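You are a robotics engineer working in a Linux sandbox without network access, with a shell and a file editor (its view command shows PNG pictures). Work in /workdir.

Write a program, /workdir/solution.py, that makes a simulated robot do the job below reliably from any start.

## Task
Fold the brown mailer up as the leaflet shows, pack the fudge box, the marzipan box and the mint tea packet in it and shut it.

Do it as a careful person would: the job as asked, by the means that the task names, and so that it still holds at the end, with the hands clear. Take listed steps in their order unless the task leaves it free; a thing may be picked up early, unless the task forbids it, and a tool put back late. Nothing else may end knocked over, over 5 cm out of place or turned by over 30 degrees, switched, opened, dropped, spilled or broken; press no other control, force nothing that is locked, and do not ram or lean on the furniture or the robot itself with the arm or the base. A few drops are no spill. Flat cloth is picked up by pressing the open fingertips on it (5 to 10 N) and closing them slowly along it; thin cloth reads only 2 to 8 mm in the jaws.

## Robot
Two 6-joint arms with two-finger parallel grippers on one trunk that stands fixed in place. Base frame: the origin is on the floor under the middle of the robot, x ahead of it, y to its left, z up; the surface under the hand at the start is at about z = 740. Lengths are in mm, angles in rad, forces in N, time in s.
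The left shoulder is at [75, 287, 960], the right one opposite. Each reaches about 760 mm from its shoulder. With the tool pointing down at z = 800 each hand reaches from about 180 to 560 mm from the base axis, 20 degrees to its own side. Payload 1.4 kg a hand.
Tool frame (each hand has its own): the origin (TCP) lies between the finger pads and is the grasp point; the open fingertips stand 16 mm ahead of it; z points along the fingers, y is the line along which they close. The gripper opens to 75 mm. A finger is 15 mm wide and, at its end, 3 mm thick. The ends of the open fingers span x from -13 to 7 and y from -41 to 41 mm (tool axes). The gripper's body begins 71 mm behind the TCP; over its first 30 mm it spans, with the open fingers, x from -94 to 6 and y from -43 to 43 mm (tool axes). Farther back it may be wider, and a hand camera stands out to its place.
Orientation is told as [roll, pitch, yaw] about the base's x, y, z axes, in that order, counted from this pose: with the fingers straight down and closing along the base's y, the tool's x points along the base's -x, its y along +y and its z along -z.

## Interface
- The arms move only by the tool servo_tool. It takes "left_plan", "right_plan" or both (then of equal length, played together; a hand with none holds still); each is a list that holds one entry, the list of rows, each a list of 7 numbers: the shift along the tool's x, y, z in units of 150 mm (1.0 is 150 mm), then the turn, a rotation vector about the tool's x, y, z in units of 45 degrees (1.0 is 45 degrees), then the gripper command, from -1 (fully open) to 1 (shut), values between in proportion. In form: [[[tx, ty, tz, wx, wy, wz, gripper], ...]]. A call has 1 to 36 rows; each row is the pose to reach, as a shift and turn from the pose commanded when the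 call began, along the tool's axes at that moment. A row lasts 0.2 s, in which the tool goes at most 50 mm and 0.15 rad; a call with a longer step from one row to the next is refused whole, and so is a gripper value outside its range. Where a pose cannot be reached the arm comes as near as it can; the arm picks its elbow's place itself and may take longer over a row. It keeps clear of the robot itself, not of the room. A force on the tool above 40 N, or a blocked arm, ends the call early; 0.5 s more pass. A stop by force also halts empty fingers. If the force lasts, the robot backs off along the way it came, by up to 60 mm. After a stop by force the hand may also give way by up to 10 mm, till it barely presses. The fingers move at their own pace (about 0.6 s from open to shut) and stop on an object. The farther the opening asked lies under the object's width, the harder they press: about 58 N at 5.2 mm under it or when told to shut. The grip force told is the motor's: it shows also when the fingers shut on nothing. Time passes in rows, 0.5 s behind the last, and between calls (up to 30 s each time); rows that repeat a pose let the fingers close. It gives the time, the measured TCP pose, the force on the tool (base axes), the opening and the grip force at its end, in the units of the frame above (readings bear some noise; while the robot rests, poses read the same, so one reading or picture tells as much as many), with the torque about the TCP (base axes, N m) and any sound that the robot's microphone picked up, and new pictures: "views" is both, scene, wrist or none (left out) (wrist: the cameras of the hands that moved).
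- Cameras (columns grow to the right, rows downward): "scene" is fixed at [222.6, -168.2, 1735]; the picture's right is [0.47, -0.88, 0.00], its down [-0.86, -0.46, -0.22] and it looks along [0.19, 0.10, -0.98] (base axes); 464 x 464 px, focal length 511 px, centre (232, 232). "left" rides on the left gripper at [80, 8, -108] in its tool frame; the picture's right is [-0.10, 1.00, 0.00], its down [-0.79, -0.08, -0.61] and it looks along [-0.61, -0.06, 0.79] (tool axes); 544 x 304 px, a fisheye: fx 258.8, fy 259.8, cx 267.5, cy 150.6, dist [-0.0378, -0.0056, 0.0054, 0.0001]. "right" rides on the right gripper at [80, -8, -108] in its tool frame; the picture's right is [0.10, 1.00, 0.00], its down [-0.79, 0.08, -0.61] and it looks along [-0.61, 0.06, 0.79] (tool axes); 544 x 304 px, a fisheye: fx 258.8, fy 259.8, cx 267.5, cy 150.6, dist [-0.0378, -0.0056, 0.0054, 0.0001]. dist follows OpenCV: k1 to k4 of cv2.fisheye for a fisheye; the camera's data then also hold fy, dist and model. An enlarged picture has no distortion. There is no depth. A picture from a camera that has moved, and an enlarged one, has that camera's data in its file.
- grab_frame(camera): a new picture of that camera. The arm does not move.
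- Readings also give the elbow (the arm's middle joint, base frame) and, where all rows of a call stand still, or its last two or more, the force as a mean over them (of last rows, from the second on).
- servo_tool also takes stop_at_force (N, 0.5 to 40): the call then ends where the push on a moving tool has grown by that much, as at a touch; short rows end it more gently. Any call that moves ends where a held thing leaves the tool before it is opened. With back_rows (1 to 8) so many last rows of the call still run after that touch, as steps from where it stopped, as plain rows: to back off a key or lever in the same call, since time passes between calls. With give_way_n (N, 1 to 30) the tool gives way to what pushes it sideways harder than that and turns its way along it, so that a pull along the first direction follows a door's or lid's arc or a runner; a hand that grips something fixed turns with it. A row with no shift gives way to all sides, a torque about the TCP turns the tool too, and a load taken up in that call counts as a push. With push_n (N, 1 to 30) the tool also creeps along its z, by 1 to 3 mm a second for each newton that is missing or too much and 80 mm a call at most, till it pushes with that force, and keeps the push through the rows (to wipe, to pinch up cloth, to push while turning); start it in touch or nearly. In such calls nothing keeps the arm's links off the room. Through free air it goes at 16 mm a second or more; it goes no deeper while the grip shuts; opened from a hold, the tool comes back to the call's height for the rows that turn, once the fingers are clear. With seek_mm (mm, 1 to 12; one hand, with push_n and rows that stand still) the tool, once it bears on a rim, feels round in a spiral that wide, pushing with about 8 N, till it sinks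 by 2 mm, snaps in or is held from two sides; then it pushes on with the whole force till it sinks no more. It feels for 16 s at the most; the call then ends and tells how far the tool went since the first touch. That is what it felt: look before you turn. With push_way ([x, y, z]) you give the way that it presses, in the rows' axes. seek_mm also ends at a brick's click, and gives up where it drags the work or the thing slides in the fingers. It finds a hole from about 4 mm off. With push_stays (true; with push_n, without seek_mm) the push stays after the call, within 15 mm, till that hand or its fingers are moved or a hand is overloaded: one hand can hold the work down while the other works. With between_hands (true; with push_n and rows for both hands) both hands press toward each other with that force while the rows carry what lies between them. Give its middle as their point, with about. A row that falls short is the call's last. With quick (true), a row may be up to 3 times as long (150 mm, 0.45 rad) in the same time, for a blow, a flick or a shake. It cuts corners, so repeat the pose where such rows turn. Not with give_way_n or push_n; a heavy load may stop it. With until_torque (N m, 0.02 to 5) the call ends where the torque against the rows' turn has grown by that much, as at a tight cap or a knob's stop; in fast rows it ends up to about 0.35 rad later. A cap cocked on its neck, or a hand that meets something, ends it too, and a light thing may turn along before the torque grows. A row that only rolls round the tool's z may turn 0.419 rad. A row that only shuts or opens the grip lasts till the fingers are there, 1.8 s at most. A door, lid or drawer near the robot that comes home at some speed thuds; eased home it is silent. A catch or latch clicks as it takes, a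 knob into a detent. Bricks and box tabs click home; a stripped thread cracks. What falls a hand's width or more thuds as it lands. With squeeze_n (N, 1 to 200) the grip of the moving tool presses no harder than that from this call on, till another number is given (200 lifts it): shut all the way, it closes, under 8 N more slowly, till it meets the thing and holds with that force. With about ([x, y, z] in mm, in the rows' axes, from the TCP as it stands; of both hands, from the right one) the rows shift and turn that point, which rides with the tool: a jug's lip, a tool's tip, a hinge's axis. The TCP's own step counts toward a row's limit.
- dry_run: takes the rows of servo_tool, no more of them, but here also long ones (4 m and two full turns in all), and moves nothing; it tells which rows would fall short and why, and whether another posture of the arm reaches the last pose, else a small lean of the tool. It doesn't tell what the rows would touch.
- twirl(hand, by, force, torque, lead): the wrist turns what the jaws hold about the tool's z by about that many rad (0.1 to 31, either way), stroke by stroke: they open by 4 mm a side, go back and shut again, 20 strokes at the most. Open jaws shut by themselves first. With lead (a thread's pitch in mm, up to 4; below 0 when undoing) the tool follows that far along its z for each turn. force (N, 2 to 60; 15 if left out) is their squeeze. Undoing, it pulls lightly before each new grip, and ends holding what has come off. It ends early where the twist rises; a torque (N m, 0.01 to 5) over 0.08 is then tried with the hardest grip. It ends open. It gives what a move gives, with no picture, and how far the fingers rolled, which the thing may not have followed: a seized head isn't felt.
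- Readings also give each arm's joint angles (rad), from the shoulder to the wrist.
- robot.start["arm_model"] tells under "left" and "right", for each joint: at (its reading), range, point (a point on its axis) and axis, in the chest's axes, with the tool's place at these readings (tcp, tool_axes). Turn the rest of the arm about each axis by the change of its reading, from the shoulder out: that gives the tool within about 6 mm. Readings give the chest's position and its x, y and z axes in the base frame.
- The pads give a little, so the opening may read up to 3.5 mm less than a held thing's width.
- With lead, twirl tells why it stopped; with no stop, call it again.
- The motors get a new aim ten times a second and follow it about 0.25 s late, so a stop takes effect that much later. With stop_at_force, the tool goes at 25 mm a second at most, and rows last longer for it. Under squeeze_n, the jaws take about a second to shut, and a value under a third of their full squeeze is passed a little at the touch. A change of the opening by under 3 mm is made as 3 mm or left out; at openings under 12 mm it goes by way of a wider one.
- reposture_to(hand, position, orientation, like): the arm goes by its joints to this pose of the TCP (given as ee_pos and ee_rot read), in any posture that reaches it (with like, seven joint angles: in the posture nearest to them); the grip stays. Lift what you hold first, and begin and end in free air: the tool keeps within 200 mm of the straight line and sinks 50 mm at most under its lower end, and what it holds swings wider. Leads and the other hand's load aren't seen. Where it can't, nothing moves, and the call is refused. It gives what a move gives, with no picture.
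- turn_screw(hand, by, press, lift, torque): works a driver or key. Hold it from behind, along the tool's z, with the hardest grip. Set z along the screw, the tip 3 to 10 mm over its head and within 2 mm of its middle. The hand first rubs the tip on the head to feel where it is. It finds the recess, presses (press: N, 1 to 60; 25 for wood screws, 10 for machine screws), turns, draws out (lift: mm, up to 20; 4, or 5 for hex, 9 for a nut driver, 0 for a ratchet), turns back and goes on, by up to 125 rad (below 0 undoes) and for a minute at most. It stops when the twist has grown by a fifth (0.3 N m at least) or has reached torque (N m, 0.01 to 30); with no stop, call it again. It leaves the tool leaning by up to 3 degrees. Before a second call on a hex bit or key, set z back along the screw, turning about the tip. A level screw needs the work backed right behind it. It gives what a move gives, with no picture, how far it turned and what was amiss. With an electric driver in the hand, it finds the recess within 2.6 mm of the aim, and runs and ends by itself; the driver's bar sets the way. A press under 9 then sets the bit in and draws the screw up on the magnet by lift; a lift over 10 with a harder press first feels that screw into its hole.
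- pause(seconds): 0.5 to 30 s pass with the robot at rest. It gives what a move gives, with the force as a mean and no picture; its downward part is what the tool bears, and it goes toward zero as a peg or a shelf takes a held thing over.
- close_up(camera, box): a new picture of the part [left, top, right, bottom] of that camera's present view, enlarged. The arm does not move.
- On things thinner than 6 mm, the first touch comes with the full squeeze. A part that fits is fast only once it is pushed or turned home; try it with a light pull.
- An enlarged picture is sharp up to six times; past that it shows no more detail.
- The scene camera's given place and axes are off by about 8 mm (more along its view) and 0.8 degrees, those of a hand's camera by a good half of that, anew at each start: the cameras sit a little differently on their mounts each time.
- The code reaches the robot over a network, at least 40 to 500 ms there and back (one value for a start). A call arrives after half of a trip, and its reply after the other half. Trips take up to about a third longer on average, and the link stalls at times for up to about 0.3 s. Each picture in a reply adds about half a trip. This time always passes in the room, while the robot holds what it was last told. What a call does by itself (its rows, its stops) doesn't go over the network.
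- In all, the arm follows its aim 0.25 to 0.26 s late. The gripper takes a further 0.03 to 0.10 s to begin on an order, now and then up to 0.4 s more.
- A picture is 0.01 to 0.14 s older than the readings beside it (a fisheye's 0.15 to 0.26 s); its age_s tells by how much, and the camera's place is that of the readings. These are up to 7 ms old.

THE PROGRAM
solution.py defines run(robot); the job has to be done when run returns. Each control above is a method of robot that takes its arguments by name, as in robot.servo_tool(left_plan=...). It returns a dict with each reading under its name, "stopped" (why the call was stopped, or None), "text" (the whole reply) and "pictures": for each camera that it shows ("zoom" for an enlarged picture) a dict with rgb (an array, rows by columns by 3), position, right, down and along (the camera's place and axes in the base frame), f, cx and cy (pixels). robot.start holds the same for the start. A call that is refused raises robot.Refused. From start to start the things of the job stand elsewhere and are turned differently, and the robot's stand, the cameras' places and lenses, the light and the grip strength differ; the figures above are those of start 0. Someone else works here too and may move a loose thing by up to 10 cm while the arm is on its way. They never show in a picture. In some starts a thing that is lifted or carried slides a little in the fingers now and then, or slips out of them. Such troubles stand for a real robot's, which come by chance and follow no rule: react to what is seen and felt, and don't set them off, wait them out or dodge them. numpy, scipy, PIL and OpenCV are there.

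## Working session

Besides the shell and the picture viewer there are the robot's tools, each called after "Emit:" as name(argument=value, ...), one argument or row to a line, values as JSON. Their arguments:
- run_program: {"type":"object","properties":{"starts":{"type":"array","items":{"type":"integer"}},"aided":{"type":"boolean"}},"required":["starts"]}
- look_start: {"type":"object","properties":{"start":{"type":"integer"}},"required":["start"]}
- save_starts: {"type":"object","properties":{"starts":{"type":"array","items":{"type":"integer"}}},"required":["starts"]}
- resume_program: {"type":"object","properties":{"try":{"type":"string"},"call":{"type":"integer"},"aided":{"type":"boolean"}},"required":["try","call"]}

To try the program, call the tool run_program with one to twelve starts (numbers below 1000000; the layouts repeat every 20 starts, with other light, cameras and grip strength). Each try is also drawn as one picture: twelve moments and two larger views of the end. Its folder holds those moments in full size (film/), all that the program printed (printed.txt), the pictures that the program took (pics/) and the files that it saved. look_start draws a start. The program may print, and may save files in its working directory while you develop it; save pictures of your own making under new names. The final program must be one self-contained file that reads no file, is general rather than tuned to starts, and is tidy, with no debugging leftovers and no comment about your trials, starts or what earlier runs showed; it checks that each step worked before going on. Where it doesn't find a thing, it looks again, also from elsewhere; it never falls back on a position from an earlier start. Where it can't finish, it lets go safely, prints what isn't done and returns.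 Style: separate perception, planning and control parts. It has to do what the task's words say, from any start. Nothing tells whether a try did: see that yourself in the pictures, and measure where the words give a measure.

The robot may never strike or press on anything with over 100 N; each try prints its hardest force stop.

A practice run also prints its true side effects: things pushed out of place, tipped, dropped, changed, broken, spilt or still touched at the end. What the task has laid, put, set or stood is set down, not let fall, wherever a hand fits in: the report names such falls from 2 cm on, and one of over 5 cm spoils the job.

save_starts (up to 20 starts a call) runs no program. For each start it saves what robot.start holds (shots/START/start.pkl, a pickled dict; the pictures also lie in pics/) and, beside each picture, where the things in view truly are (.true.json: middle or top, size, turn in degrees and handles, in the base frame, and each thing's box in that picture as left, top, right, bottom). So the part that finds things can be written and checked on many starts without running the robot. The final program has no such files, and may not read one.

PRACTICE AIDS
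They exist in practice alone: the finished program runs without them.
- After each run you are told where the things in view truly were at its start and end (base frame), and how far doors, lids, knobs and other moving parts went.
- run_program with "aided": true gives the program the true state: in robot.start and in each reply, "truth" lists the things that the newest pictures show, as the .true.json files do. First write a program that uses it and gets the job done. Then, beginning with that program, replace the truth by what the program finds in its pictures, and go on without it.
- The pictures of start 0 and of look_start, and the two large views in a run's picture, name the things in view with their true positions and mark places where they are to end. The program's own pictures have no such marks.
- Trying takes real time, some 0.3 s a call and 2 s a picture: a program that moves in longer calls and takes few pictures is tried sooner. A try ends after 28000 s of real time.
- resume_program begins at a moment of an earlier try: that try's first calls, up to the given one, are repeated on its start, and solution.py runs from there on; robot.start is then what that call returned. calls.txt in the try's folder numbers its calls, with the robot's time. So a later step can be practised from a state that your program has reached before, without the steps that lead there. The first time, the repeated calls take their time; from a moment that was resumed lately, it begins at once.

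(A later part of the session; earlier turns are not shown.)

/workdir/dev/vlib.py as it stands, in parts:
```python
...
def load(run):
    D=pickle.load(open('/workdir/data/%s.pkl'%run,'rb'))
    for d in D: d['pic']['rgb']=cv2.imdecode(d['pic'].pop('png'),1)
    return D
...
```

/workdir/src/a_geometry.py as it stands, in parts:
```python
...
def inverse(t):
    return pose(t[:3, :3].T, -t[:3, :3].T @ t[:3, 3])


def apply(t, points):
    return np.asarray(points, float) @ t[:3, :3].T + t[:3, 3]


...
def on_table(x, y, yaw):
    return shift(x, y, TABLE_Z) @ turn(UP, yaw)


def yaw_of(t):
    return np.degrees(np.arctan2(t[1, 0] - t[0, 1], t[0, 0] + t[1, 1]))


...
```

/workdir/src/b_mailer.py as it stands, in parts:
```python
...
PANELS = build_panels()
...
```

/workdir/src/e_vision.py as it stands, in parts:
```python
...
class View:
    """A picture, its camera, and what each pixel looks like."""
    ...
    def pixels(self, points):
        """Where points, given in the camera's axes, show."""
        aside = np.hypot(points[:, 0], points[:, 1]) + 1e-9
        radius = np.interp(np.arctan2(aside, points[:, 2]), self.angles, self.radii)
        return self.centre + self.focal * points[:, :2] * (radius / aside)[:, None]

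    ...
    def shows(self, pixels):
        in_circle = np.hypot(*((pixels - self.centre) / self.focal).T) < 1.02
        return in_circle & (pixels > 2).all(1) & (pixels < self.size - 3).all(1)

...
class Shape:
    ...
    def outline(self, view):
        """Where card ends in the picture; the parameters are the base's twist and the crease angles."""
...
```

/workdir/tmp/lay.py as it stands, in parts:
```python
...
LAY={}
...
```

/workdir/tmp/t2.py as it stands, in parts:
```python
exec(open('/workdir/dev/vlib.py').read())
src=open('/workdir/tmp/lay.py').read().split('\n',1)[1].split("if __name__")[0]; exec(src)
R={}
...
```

```bash
cd /workdir; cat dev/e_tuck.py dev/e1.py dev/lib.py dev/vlib.py dev/mkdata.py mk.sh lg tmp/v.py tmp/t8.py
```

```text
def main(b):
    b.look(); h='left'; o='right'
    l,f=b.ang['lid'],b.ang['flap']
    P=lambda l,a,bb=40,near=5,**k: tuck_key(l,a,f,bb,near,v=8,**{'share':0,**k})
    def both(*K,F=None): b.move({h:[k.moved(b.box) for k in K],o:[backstop(0,k.force[0]-3 if F is None else F).on_side(o).moved(b.box) for k in K]},step=8,views='wrist'); log(K[-1].at.round(),b.tip(h,(6,35,16)).round(),b.tip(h,(6,-35,16)).round())
    b.go(h,[P(l,f,near=0,gap=15).moved(shift(0,0,50)),P(l,f,near=0,gap=12)],free=True)
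    for k in (P(l+2,f+4,near=0),P(12,f+16,near=0),P(30,f+18,near=0),P(46,f+18)):
        k.force[0]*=.5; b.go(h,[k],step=10); b.box=b.tbox; log(k.at.round(),b.tip(h,(6,-35,16)).round())
    b.go(o,[backstop(40,up=120).moved(shift(0,120,0)),backstop(25,up=60),backstop(8)],free=True); b.go(o,[backstop(3,0)],step=6); b.box=b.tbox
    for k in (P(50,88),P(53,98),P(56,104),P(60,104,38,share=1),P(66,103,31,share=1)):
        k.force[0]=min(k.force[0],8); both(k)
    both(lid_press(73,11,s=46,near=5,fu=6),F=4)
    both(lid_press(78,11,s=48,near=2,fu=1),F=1)
    both(lid_press(85,11,s=50,near=-3),F=0)
    b.go(o,[backstop(15),backstop(25,up=70)]); b.park(o); b.box=b.tbox
    b.go(h,[lid_press(88,10,s=70,near=-5),lid_press(90,12,s=95,near=-5)],step=5,hold=3)
    b.go(h,[lid_press(90,20,s=95,near=-5)],step=5,hold=30)
    b.go(h,[lid_press(88,0,s=95,near=-5),lid_press(88,0,s=95,near=-5).moved(shift(0,0,60))],step=6); b.look(); b.pause(20); b.look()
def main(b):
    rng=np.random.default_rng(1); b.park('left','right'); b.look()
    for h in SIDE:
        K=[]
        while len(K)<26:
            R=attitude(rng.uniform(-110,60),rng.uniform(-10,50),rng.uniform(-10,50))
            if h=='right': R=(MIRROR@pose(R)@MIRROR)[:3,:3]
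            look=R@unit((-.75,0,.66))
            if look[2]>-.45: continue
            cam=apply(b.box,(rng.uniform(0,90),rng.uniform(-50,50),0))-look*rng.uniform(230,340); t=pose(R,cam-R@vec(80,0,-108))
            if apply(t,hand_corners(75))[:,2].min()>TABLE_Z+70 and b.arms[h].room(t)>.1 and t[1,3]*SIDE[h]>-120 and t[0,3]<480: K.append(t)
        cur=b.aim[h]
        while K:
            t=K.pop(int(np.argmin([np.linalg.norm(rotvec_of(inverse(cur)@t)) for t in K]))); cur=t
            b.move({h:[Key(t,75)]},step=45,hold=2,views='wrist',free=True)
        b.park(h)
import sys,glob,pickle,os
for f in sorted(glob.glob('/workdir/src/*.py')): exec(compile(open(f).read(),f,'exec'),globals())
np.set_printoptions(precision=2,suppress=True,linewidth=200)
START=pickle.load(open('/workdir/shots/5/start.pkl','rb'))
ARMS={h:Arm(START,h) for h in SIDE}
exec(compile(open('/workdir/dev/plan.py').read(),'plan.py','exec'),globals())
def margin(h,keys,box,side=None):
    m=9
    for k in keys:
        k=k.on_side(side or h).moved(box); a=ARMS[h]
        m=min(m,a.solve(k.t)[1],a.solve(a.loaded(k.t,k.force,k.at,k.moment))[1])
        P=apply(k.t,hand_corners(k.width)); pts=a.forward(a.solve(k.t)[0])[1]
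        P=np.vstack([P,pts[3:5]]); r=np.r_[np.zeros(len(P)-2),59,49]
        g=np.hypot(np.maximum(P[:,0]-TRUNK_FRONT,0),np.maximum(P[:,2]-TRUNK_TOP,0))-r
        if g.min()<5: m=min(m,-0.99)
    return m
def rmap(jobs,xs=range(280,401,20),ys=(-60,0,60,120),rs=(-20,0,20)):
    print('x\\y,rot',*['%d,%d'%(y,r) for r in rs for y in ys])
    for x in xs: print(x,*[('| ' if y==ys[0] else '')+'%3d'%np.clip(100*min(margin(j[0],j[1],on_table(x,y,r),*j[2:]) for j in jobs),-99,99) for r in rs for y in ys])
def low(keys): return [int(apply(k.t,hand_corners(k.width))[hand_corners(0)[:,2]<10,2].min()) for k in keys]
def box_cloud(lo,hi):
    g=np.stack(np.meshgrid(*[np.linspace(a,b,int((b-a)/6)+2) for a,b in zip(lo,hi)]),-1).reshape(-1,3)
    return g[((g==lo)|(g==hi)).any(1)]
BODY=np.vstack([box_cloud((-100,-45,-110),(6,45,-71)),box_cloud((70,-28,-142),(100,28,-108)),box_cloud((-80,-35,-200),(-8,35,-110))])
def clear(k,ang,lim=12):
    P=apply(k.t,np.vstack([finger_cloud(k.width),BODY])); o={'table':P[:,2].min()}
    for n in PANELS:
        Q=apply(inverse(folded(n,ang)),P); o[n]=np.hypot(np.maximum(-inside(n,Q),0),np.maximum(abs(Q[:,2]-1.5)-1.5,0)).min()
    return {n.replace('left ','L').replace('right ','R'):int(d) for n,d in o.items() if d<lim}
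from scipy.spatial import cKDTree
def gap(k1,k2):
    P,Q=[apply(k.t,np.vstack([finger_cloud(k.width),BODY])) for k in (k1,k2)]
    return int(cKDTree(P).query(Q)[0].min())
exec(open('/workdir/dev/lib.py').read())
import time
def load(run):
    D=pickle.load(open('/workdir/data/%s.pkl'%run,'rb'))
    for d in D: d['pic']['rgb']=cv2.imdecode(d['pic'].pop('png'),1)
    return D
def rpose(r,h): return pose(Rotation.from_euler('xyz',r[h+'_ee_rot']).as_matrix()@FINGERS_DOWN,r[h+'_ee_pos'])
def overlay(view,fit,text='',sc=1.5):
    im=cv2.resize(view.rgb[...,::-1],None,fx=sc,fy=sc,interpolation=cv2.INTER_CUBIC if sc>1 else cv2.INTER_AREA)
    if fit is not None and hasattr(fit,'pixels'):
        for p,w,a,oc in zip(fit.pixels,fit.worth,fit.agrees,fit.outline.before_itself):
            col=(255,255,255) if w==0 else (0,0,255) if not a else (255,255,0) if oc else (255,0,0)
            cv2.circle(im,tuple(int(v) for v in ((p+.5)*sc-.5)*16),16,col,-1,cv2.LINE_AA,4)
    cv2.putText(im,text,(3,14),0,.45,(0,255,255),1,cv2.LINE_AA); return im
def sheet(ims,cols=2,f='/workdir/tmp/a.png'):
    while len(ims)%cols: ims.append(ims[0]*0)
    cv2.imwrite(f,np.vstack([np.hstack(ims[i:i+cols]) for i in range(0,len(ims),cols)]))
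def shot(k): return pickle.load(open('/workdir/shots/%d/start.pkl'%k,'rb'))
import pickle,glob,sys,os,cv2,numpy as np
# mkdata.py run... -> data/RUN.pkl: list of wrist pictures with readings and truth
for run in sys.argv[1:]:
  for d in glob.glob('/workdir/runs/%s_*'%run):
    try: s,rec=pickle.load(open(d+'/rec.pkl','rb')); st=pickle.load(open(d+'/state2.pkl','rb'))
    except Exception as e: continue
    out=[]
    for r,x in zip(rec,st):
        for h in ('left','right'):
            if h in r.get('pictures',{}):
                p=dict(r['pictures'][h]); p['png']=cv2.imencode('.png',p.pop('rgb'))[1]
                out.append(dict(run=run,hand=h,pic=p,reading={k:v for k,v in r.items() if k not in('pictures','text')},ang=x['ang'],tbox=x['tbox'],aim=x['aim'],items=x['items']))
    pickle.dump(out,open('/workdir/data/%s.pkl'%os.path.basename(d).replace('_start5','').replace('_start','_'),'wb')); print(run,len(out),end='; ')
cat src/*.py dev/exp.py dev/plan.py dev/e1.py > solution.py
#!/bin/bash
d=$(ls -d /workdir/runs/${1}* | tail -1); python3 - $d ${2:-220} <<'P'
import sys,re
d=sys.argv[1]; t=open(d+'/log.txt').read()
calls={}
try:
    for l in open(d+'/calls.txt'):
        w=l.split()
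        if len(w)>3 and w[0].isdigit(): calls.setdefault(w[1],w[0])
except Exception: pass
t=re.sub(r' +',' ',t.replace('\n',' ')).replace('[ ','[').replace(' ]',']').replace('. ',' ').replace('.]',']').replace('-0 ','0 ')
for l in t.split('#'):
    m=re.match(r'(\d+\.\d) ',l)
    if m:
        c=min(calls,key=lambda k:abs(float(k)-float(m[1]))) if calls else None
        l=(calls[c] if c else m[1])+l[m.end()-1:]
    if l.strip(): print(l[:int(sys.argv[2])].rstrip())
P
import sys,glob,pickle,numpy as np,cv2
# v.py [run] cams scale cols idx...   (film = last film frame)
a=sys.argv[1:]; d=sorted(glob.glob('/workdir/runs/'+(a[0] if a[0]!='-' else '')+'*'))[-1]; sc=float(a[2]); cols=int(a[3])
ims=[]
for c in a[1].split(','):
    fs=sorted(glob.glob(d+'/film/*.png')) if c=='film' else sorted(glob.glob(d+'/pics/*_'+c+'.png'))
    for i in (a[4:] or ['-1']):
        if -len(fs)<=int(i)<len(fs):
            im=cv2.imread(fs[int(i)]); im=im[:,120:520] if c=='film' else im
            cv2.putText(im,fs[int(i)].split('/')[-1][:-4],(3,14),0,.5,(0,255,255)); ims.append(cv2.resize(im,None,fx=sc,fy=sc,interpolation=cv2.INTER_AREA if sc<1 else cv2.INTER_CUBIC))
rows=[ims[i:i+cols] for i in range(0,len(ims),cols)]
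W=max(sum(i.shape[1] for i in r) for r in rows); out=[]
for r in rows:
    H=max(i.shape[0] for i in r); o=np.zeros((H,W,3),np.uint8); x=0
    for i in r: o[:i.shape[0],x:x+i.shape[1]]=i; x+=i.shape[1]
    out.append(o)
cv2.imwrite('/workdir/tmp/a.png',np.vstack(out))
exec(open('/workdir/dev/vlib.py').read())
for run in ('086_12','086_15'):
    D=load(run); s=pickle.load(open('/workdir/runs/086_start%s/rec.pkl'%run[4:],'rb'))[0]
    E={h:ArmError(Arm(s,h),h) for h in SIDE}; T=Tracker(E); T.place(D[0]['tbox'],8,3)
    cast={h:colour_cast(s['pictures'][h]['rgb']) for h in SIDE}; mount={h:find_mount(View(s['pictures'][h],cast[h]),rpose(s,h),75) for h in SIDE}
    L=[d for d in D if d['hand']=='left']; R=[d for d in D if d['hand']=='right']; order=[0,20,8,14,25]; order+=[i for i in range(27) if i not in order]; I={h:[] for h in SIDE}
    for n,i in enumerate(order):
        for d in (L[i],R[i]):
            h=d['hand']; sh=Shot(h,View(d['pic'],cast[h]),rpose(d['reading'],h),mount[h]); t0=time.time(); pre=inverse(T.box)@E[h].true_pose(sh.read); f=T.fit(sh); T.adopt(f)
            post=inverse(T.box)@f.camera@inverse(mount[h]); e=np.r_[apply(post,TIP)-apply(pre,TIP),np.degrees(rotvec_of(post@inverse(pre)))]
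            if n>=5: I[h].append(e)
            if n<5 or f.share<.85 or abs(e[:3]).max()>3: print(n,h[0],e.round(1),'share %.2f sup %d sur %.0f'%(f.share,f.support,f.surprise))
    for h in SIDE: print(h,'rms',np.sqrt(np.mean(np.square(I[h]),0)),E[h].values.round(1))
    print('box',T.box[:3,3]-D[0]['tbox'][:3,3],yaw_of(T.box)-yaw_of(D[0]['tbox']),time.time()-t0)
```

```bash
cd /workdir; for r in 041 042 051 052 068 070 074 075 081 082 084; do f=$(ls -d runs/${r}_*|head -1)/solution.py; echo "== $r"; awk '/^def main/{p=1} p' $f; done
```

```text
== 041
def main(b):
    b.park('right',views='both'); b.box=b.tbox
    slide(b,'left',on_table(355,24,0))
    for h in SIDE:
        o=OTHER[h]; b.park(h)
        press(b,o,75,60)
        off=lift_edge(b,h,'left back ear',(86,144),attitude(12,10,9),40,11)
        K=[k.moved(off) for k in ear_stroke()]
        for i,j in ((0,4),(4,8),(8,11),(11,14)): b.go(h,K[i:j],step=10)
        b.go(h,K[14:],step=10,hold=25)
        b.go(h,[K[-3],K[-5].moved(shift(0,10,0)),K[-5].moved(shift(0,40,70))]); unpress(b,o,75,60); b.box=b.tbox
== 042
def main(b):
    b.look()
    for h in ('right','left'):
        o=OTHER[h]; b.park(h)
        press(b,o,75,60)
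        K=ear_sweep(b.ang[h+' back ear'])
        b.go(h,[K[0].moved(shift(0,40,120)),K[0].moved(shift(0,22,25))],views='none'); b.go(h,[K[0].moved(shift(0,18,0)),K[0]],step=6)
        for i,j in ((1,4),(4,7)): b.go(h,K[i:j],step=10)
        b.go(h,K[7:],step=10,hold=25)
        b.go(h,[K[-3],K[-5].moved(shift(0,10,0)),K[-5].moved(shift(0,40,70))]); unpress(b,o,75,60); b.box=b.tbox
== 051
def main(b):
    b.look(); b.park('right'); h='left'
    for i in range(2):
        K,end=back_stroke(b,h,away=8,near=54); back_free(b,h,K,end)
    fold_front(b,'right')
    for h in SIDE: fold_front_ear(b,h)
    b.look()
== 052
def main(b):
    h='left'; n='left back ear'; b.box=b.tbox
    H=held(b,h,n,{'back':59,n:89}); pad=vec(-4,0,5); N=26
    def K(t,rot,N=N,M=.1,Hf=2,w=0):
        p=apply(H({'back':t,n:89}).t,pad); R=H({'back':rot,n:89}).t[:3,:3]
        return Key(pose(R,p-R@pad),w,force=(-Hf,0,-N),at=p,moment=(0,-M,0))
    b.go(h,[K(60,59)],squeeze_n=20,hold=4,push_n=N,push_way=down(b,h))
    for t,r in ((70,59),(80,55),(90,48)): b.go(h,[K(t,r)],step=3,hold=2,push_n=N,push_way=down(b,h))
    b.pause(6)
    k=K(75,40,0,0,0,30)
    b.go(h,[K(90,48,10,0,0),K(75,40,5,0,0)],step=5); b.go(h,[k,k,k,Key(k.t@shift(0,0,-70),30)]); b.box=b.tbox
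    b.look()
== 068
def main(b):
    b.look(); b.box=on_table(343,34,-8); take_front(b,'left'); b.look()
    fold_front_ear(b,'left'); fold_front_ear(b,'right')
    b.park('right'); b.look(); hold_back(b,'left')
    b.look(); first_roll(b,'right'); b.look()
== 070
def main(b):
    b.look(); h,o='right','left'
    b.go(h,[roll_key(95,17,0,0)],hold=2)
    b.go(h,[roll_key(95,17,0,0)],hold=4,squeeze_n=12)
    K=lambda near,z,u: roll_key(90,z,0,0,near,0,u)
    b.go(h,[K(40,18,15),K(50,18,25)],step=6,views='both')
    for N in (12,22,30): b.move({h:[Key(b.aim[h],0)]},hold=8,push_n=N,push_way=down(b,h),views='wrist')
    b.move({h:[Key(b.measured(h),40)]},hold=4,squeeze_n=200)
    b.look()
== 074
def main(b):
    b.go('right',[clamp_key(17)],squeeze_n=200,hold=3); b.look()
    let_go(b,'left'); b.look()
    second_roll(b,'left'); b.look()
    let_go(b,'left'); let_go(b,'right'); b.look(); log({abbr(k):round(v) for k,v in b.ang.items()})
== 075
def main(b):
    b.look(); b.park('left','right'); b.look()
    pack(b,'left','fudge',48); b.park('left')
    pack(b,'right','mint',-47); pack(b,'right','marzipan',1); b.park('right'); b.look()
== 081
def main(b):
    b.look(); b.park('left'); hold_side(b,'right',on_table(362,30,0)); fold_flap(b,'left'); b.park('left')
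    fold_wing(b,'left'); b.park('left'); let_go(b,'right',40,50); b.park('right'); b.look()
    hold_side(b,'left'); fold_wing(b,'right'); b.park('right'); let_go(b,'left',40,50);  b.park('left'); b.look()
    tuck(b,'left'); b.look()
== 082
def main(b):
    b.look(); h='left'; o='right'; l,f=b.ang['lid'],b.ang['flap']
    P=lambda l,a,**k: flap_push(l,a,f,near=np.interp(l,[25,50],[8,20]),**k)
    b.go(h,[P(l,f,gap=15).moved(shift(0,0,50)),P(l,f,gap=12)],free=True)
    b.go(h,[P(l+2,f+4),P(12,f+16),P(30,f+22),P(46,f+24)],step=10); b.box=b.tbox
    b.go(o,[backstop(40,up=120).moved(shift(0,120,0)),backstop(25,up=60),backstop(8)],free=True); b.go(o,[backstop(0,2)],step=6)
    for k in (P(50,90),P(53,100),P(55,108),P(60,108),P(67,106)):
        b.move({h:[k.moved(b.box)],o:[backstop(0,k.force[0]-1).on_side(o).moved(b.box)]},step=8,views='wrist'); log(k.at.round(),b.tip(h,(6,2.5,16)).round())
    k=P(67,106,gap=12); k.force*=0
    b.move({h:[k.moved(b.box)],o:[backstop(10).on_side(o).moved(b.box)]},step=8,views='wrist')
    b.go(o,[backstop(25,up=70)]); b.park(o); b.box=b.tbox
    b.go(h,[k.moved(shift(-10,0,60)),lid_press(60,0,0).moved(shift(0,0,15))])
    for l,N in ((70,5),(80,8),(89,10),(90,16)): b.go(h,[lid_press(l,N,0)],step=5,hold=3)
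    b.go(h,[lid_press(88,0,0),lid_press(88,0,0).moved(shift(0,0,60))],step=10); b.look(); b.pause(20); b.look()
== 084
def main(b):
    b.look(); h='left'; o='right'
    hold_tray(b,o); fold_wing(b,h); b.park(h); let_go(b,o,36); b.park(o); b.look()
    l,f=b.ang['lid'],b.ang['flap']
    P=lambda l,a,bb=40,near=5,**k: tuck_key(l,a,f,bb,near,v=8,**{'share':0,**k})
    b.go(o,[backstop(40,up=120).moved(shift(0,120,0)),backstop(25,up=60),backstop(8)],free=True); b.go(o,[backstop(0,2)],step=6); b.box=b.tbox
    def both(*K,F=None): b.move({h:[k.moved(b.box) for k in K],o:[backstop(0,k.force[0]-1 if F is None else F).on_side(o).moved(b.box) for k in K]},step=8,views='wrist'); log(K[-1].at.round(),b.tip(h,(6,35,16)).round(),b.tip(h,(6,-35,16)).round())
    b.go(h,[P(l,f,near=0,gap=15).moved(shift(0,0,50)),P(l,f,near=0,gap=12)],free=True)
    both(P(l+2,f+4,near=0),P(12,f+16,near=0),P(30,f+22,near=0),P(46,f+24))
    for k in (P(50,88),P(53,98),P(56,104),P(60,104,38,share=1),P(66,103,31,share=1)):
        k.force[0]=min(k.force[0],8); both(k)
    both(lid_press(73,11,s=46,near=5,fu=6),F=6)
    both(lid_press(78,11,s=48,near=2,fu=1),F=2)
    both(lid_press(85,11,s=50,near=-3),F=0)
    b.go(o,[backstop(15),backstop(25,up=70)]); b.park(o); b.box=b.tbox
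    b.go(h,[lid_press(88,10,s=70,near=-5),lid_press(90,12,s=95,near=-5)],step=5,hold=3)
    b.go(h,[lid_press(90,20,s=95,near=-5)],step=5,hold=30)
    b.go(h,[lid_press(88,0,s=95,near=-5),lid_press(88,0,s=95,near=-5).moved(shift(0,0,60))],step=6); b.look(); b.pause(20); b.look()
```

View /workdir/start0/pics/000_scene.png

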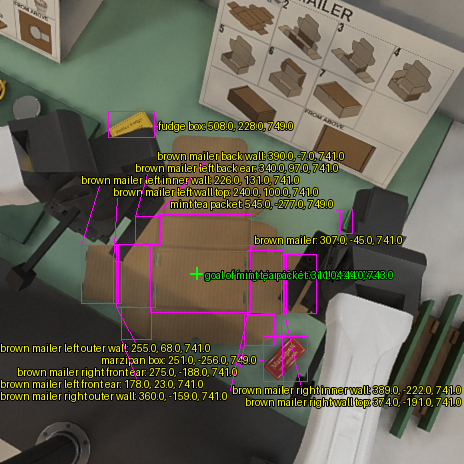

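```bash
cd /workdir; cat tmp/lay.py; python3 - <<'P'
import json,glob
f=glob.glob('shots/0/pics/*scene.true.json')[0]
t=json.load(open(f))
t=t if isinstance(t,list) else list(t.values())[0]
for x in t:
    if 'mailer' not in x['name']: print({k:v for k,v in x.items() if k not in('box',)})
P
```

```text
exec(open('/workdir/dev/lib.py').read())
import json
LAY={}
for s in range(20):
    T={}
    for f in glob.glob(f'/workdir/shots/{s}/pics/*.true.json'):
        for t in json.load(open(f))['things']: T[t['name']]=t
    m=T['brown mailer']; B=on_table(*m['centre'][:2],m['yaw']+90); LAY[s]=(B,T)
if __name__=='__main__':
  for s,(B,T) in LAY.items():
    o='%2d M %3d %4d %3d '%(s,B[0,3],B[1,3],yaw_of(B))
    for n in ['fudge box','marzipan box','mint tea packet']:
        if n in T:
            p=apply(inverse(B),T[n]['centre']); o+='| %s %3d %4d %4d (u%4d v%4d) '%(n[:2],*T[n]['centre'][:2],wrap(T[n]['yaw'],180),p[0],p[1])
    print(o)Traceback (most recent call last):
  File "<stdin>", line 5, in <module>
TypeError: 'float' object is not iterable
```

```bash
cd /workdir; cat > tmp/l2.py <<'P'
__name__='x'
exec(open('/workdir/tmp/lay.py').read())
for n,t in LAY[0][1].items():
    if 'mailer' not in n: print(n,{k:v for k,v in t.items() if k in('centre','size','yaw','top')})
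ims=[]
for s,(B,T) in LAY.items():
    im=np.full((250,330,3),255,np.uint8)
    def px(P): P=np.asarray(P)[:,:2]; return np.c_[165-P[:,1]*.3+10,250-(P[:,0]-50)*.3].astype(np.int32)
    for n,p in PANELS.items():
        cv2.fillPoly(im,[px(apply(B,np.c_[p.outline,0*p.outline[:,0]]))],(120,170,210))
    W=on_table(340,25,0)
    for n,p in PANELS.items(): cv2.polylines(im,[px(apply(W,np.c_[p.outline,0*p.outline[:,0]]))],True,(160,160,160))
    for n,t in T.items():
        if 'mailer' in n and 'leaf' not in n or 'size' not in t or 'centre' not in t: continue
        a,b=t['size'][:2]; F=on_table(*t['centre'][:2],t.get('yaw',0))
        c={'fudge box':(0,200,230),'marzipan box':(0,0,220),'mint tea packet':(0,170,0)}.get(n)
        Q=px(apply(F,[(a/2,b/2,0),(-a/2,b/2,0),(-a/2,-b/2,0),(a/2,-b/2,0)]))
        cv2.fillPoly(im,[Q],c) if c else cv2.polylines(im,[Q],True,(0,0,0))
    cv2.putText(im,'%d: %d %d %d'%(s,B[0,3],B[1,3],yaw_of(B)),(3,245),0,.45,(0,0,0)); cv2.rectangle(im,(0,0),(329,249),(0,0,0)); ims.append(im)
cv2.imwrite('tmp/a.png',np.vstack([np.hstack(ims[i:i+5]) for i in range(0,20,5)]))
P
python3 tmp/l2.py
```

```text
fudge box {'centre': [508.0, 228.0, 749.0], 'size': [82.0, 42.0, 18.0], 'yaw': -31.0}
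marzipan box {'centre': [251.0, -256.0, 749.0], 'size': [78.0, 36.0, 18.0], 'yaw': -16.0}
mint tea packet {'centre': [545.0, -277.0, 749.0], 'size': [74.0, 44.0, 18.0], 'yaw': 94.0}
long slat {'centre': [361.0, -403.0, 770.0], 'size': [278.0, 8.0, 45.0], 'yaw': -180.0}
```

View /workdir/tmp/a.png

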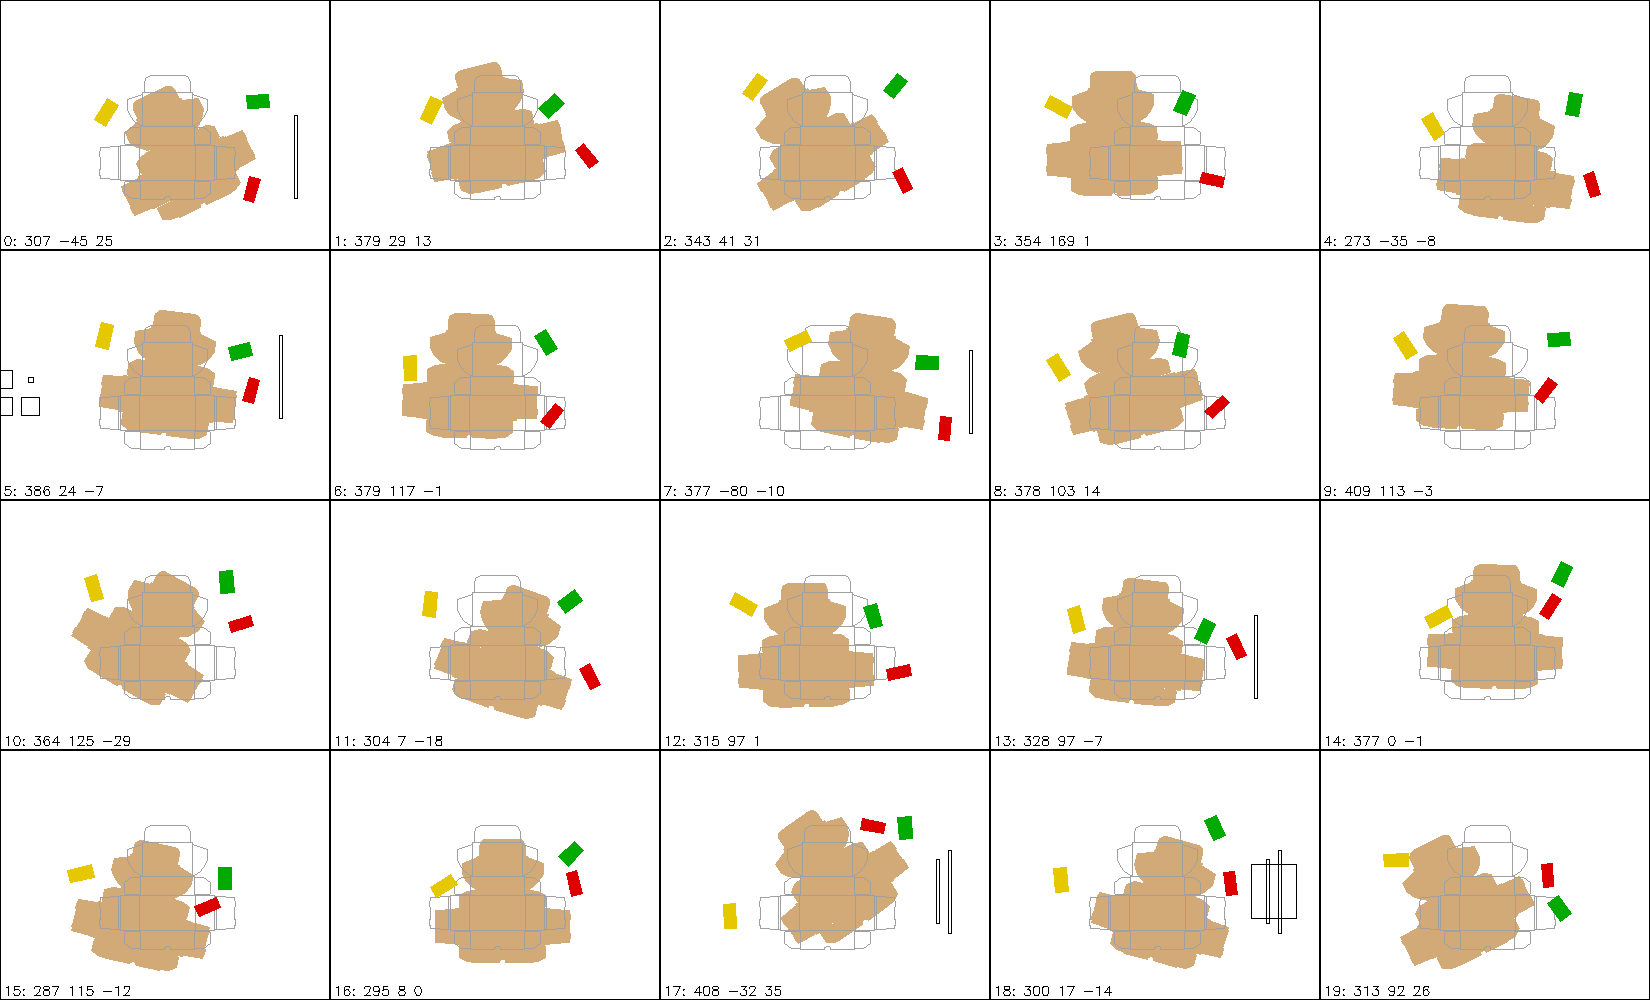

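```bash
cd /workdir; cat > tmp/l3.py <<'P'
__name__='x'
exec(open('/workdir/tmp/lay.py').read())
ims=[]
for s in [int(a) for a in sys.argv[1:]]:
    st=pickle.load(open('shots/%d/start.pkl'%s,'rb')); sc=.3
    ys,xs=np.meshgrid(700-np.arange(400)/sc,850-np.arange(230)/sc); P=np.c_[xs.ravel(),ys.ravel(),np.full(xs.size,740.)]
    out=np.zeros((230,400,3),np.uint8); have=np.zeros((230,400),bool)
    for c in ('scene','left','right'):
        v=View(st['pictures'][c],(0,0)); p=v.pixels(apply(inverse(v.pose),P)); ok=v.shows(p).reshape(230,400); m=p.reshape(230,400,2).astype(np.float32)
        im=cv2.remap(v.rgb[...,::-1],m,None,cv2.INTER_LINEAR); ok&=cv2.remap(v.dark,m,None,cv2.INTER_LINEAR)<.5
        w=ok&~have; out[w]=im[w]; have|=ok
    def px(P): return np.c_[(700-P[:,1])*sc,(850-P[:,0])*sc].astype(np.int32)
    for n,p in PANELS.items(): cv2.polylines(out,[px(apply(on_table(330,25,0),np.c_[p.outline,0*p.outline[:,0]]))],True,(255,255,255))
    cv2.putText(out,str(s),(3,14),0,.5,(0,255,255)); ims.append(out)
cv2.imwrite('tmp/a.png',np.vstack([np.hstack(ims[i:i+4]) for i in range(0,len(ims),4)]))
P
python3 tmp/l3.py $(seq 0 19)
```

```text
(no output)
```

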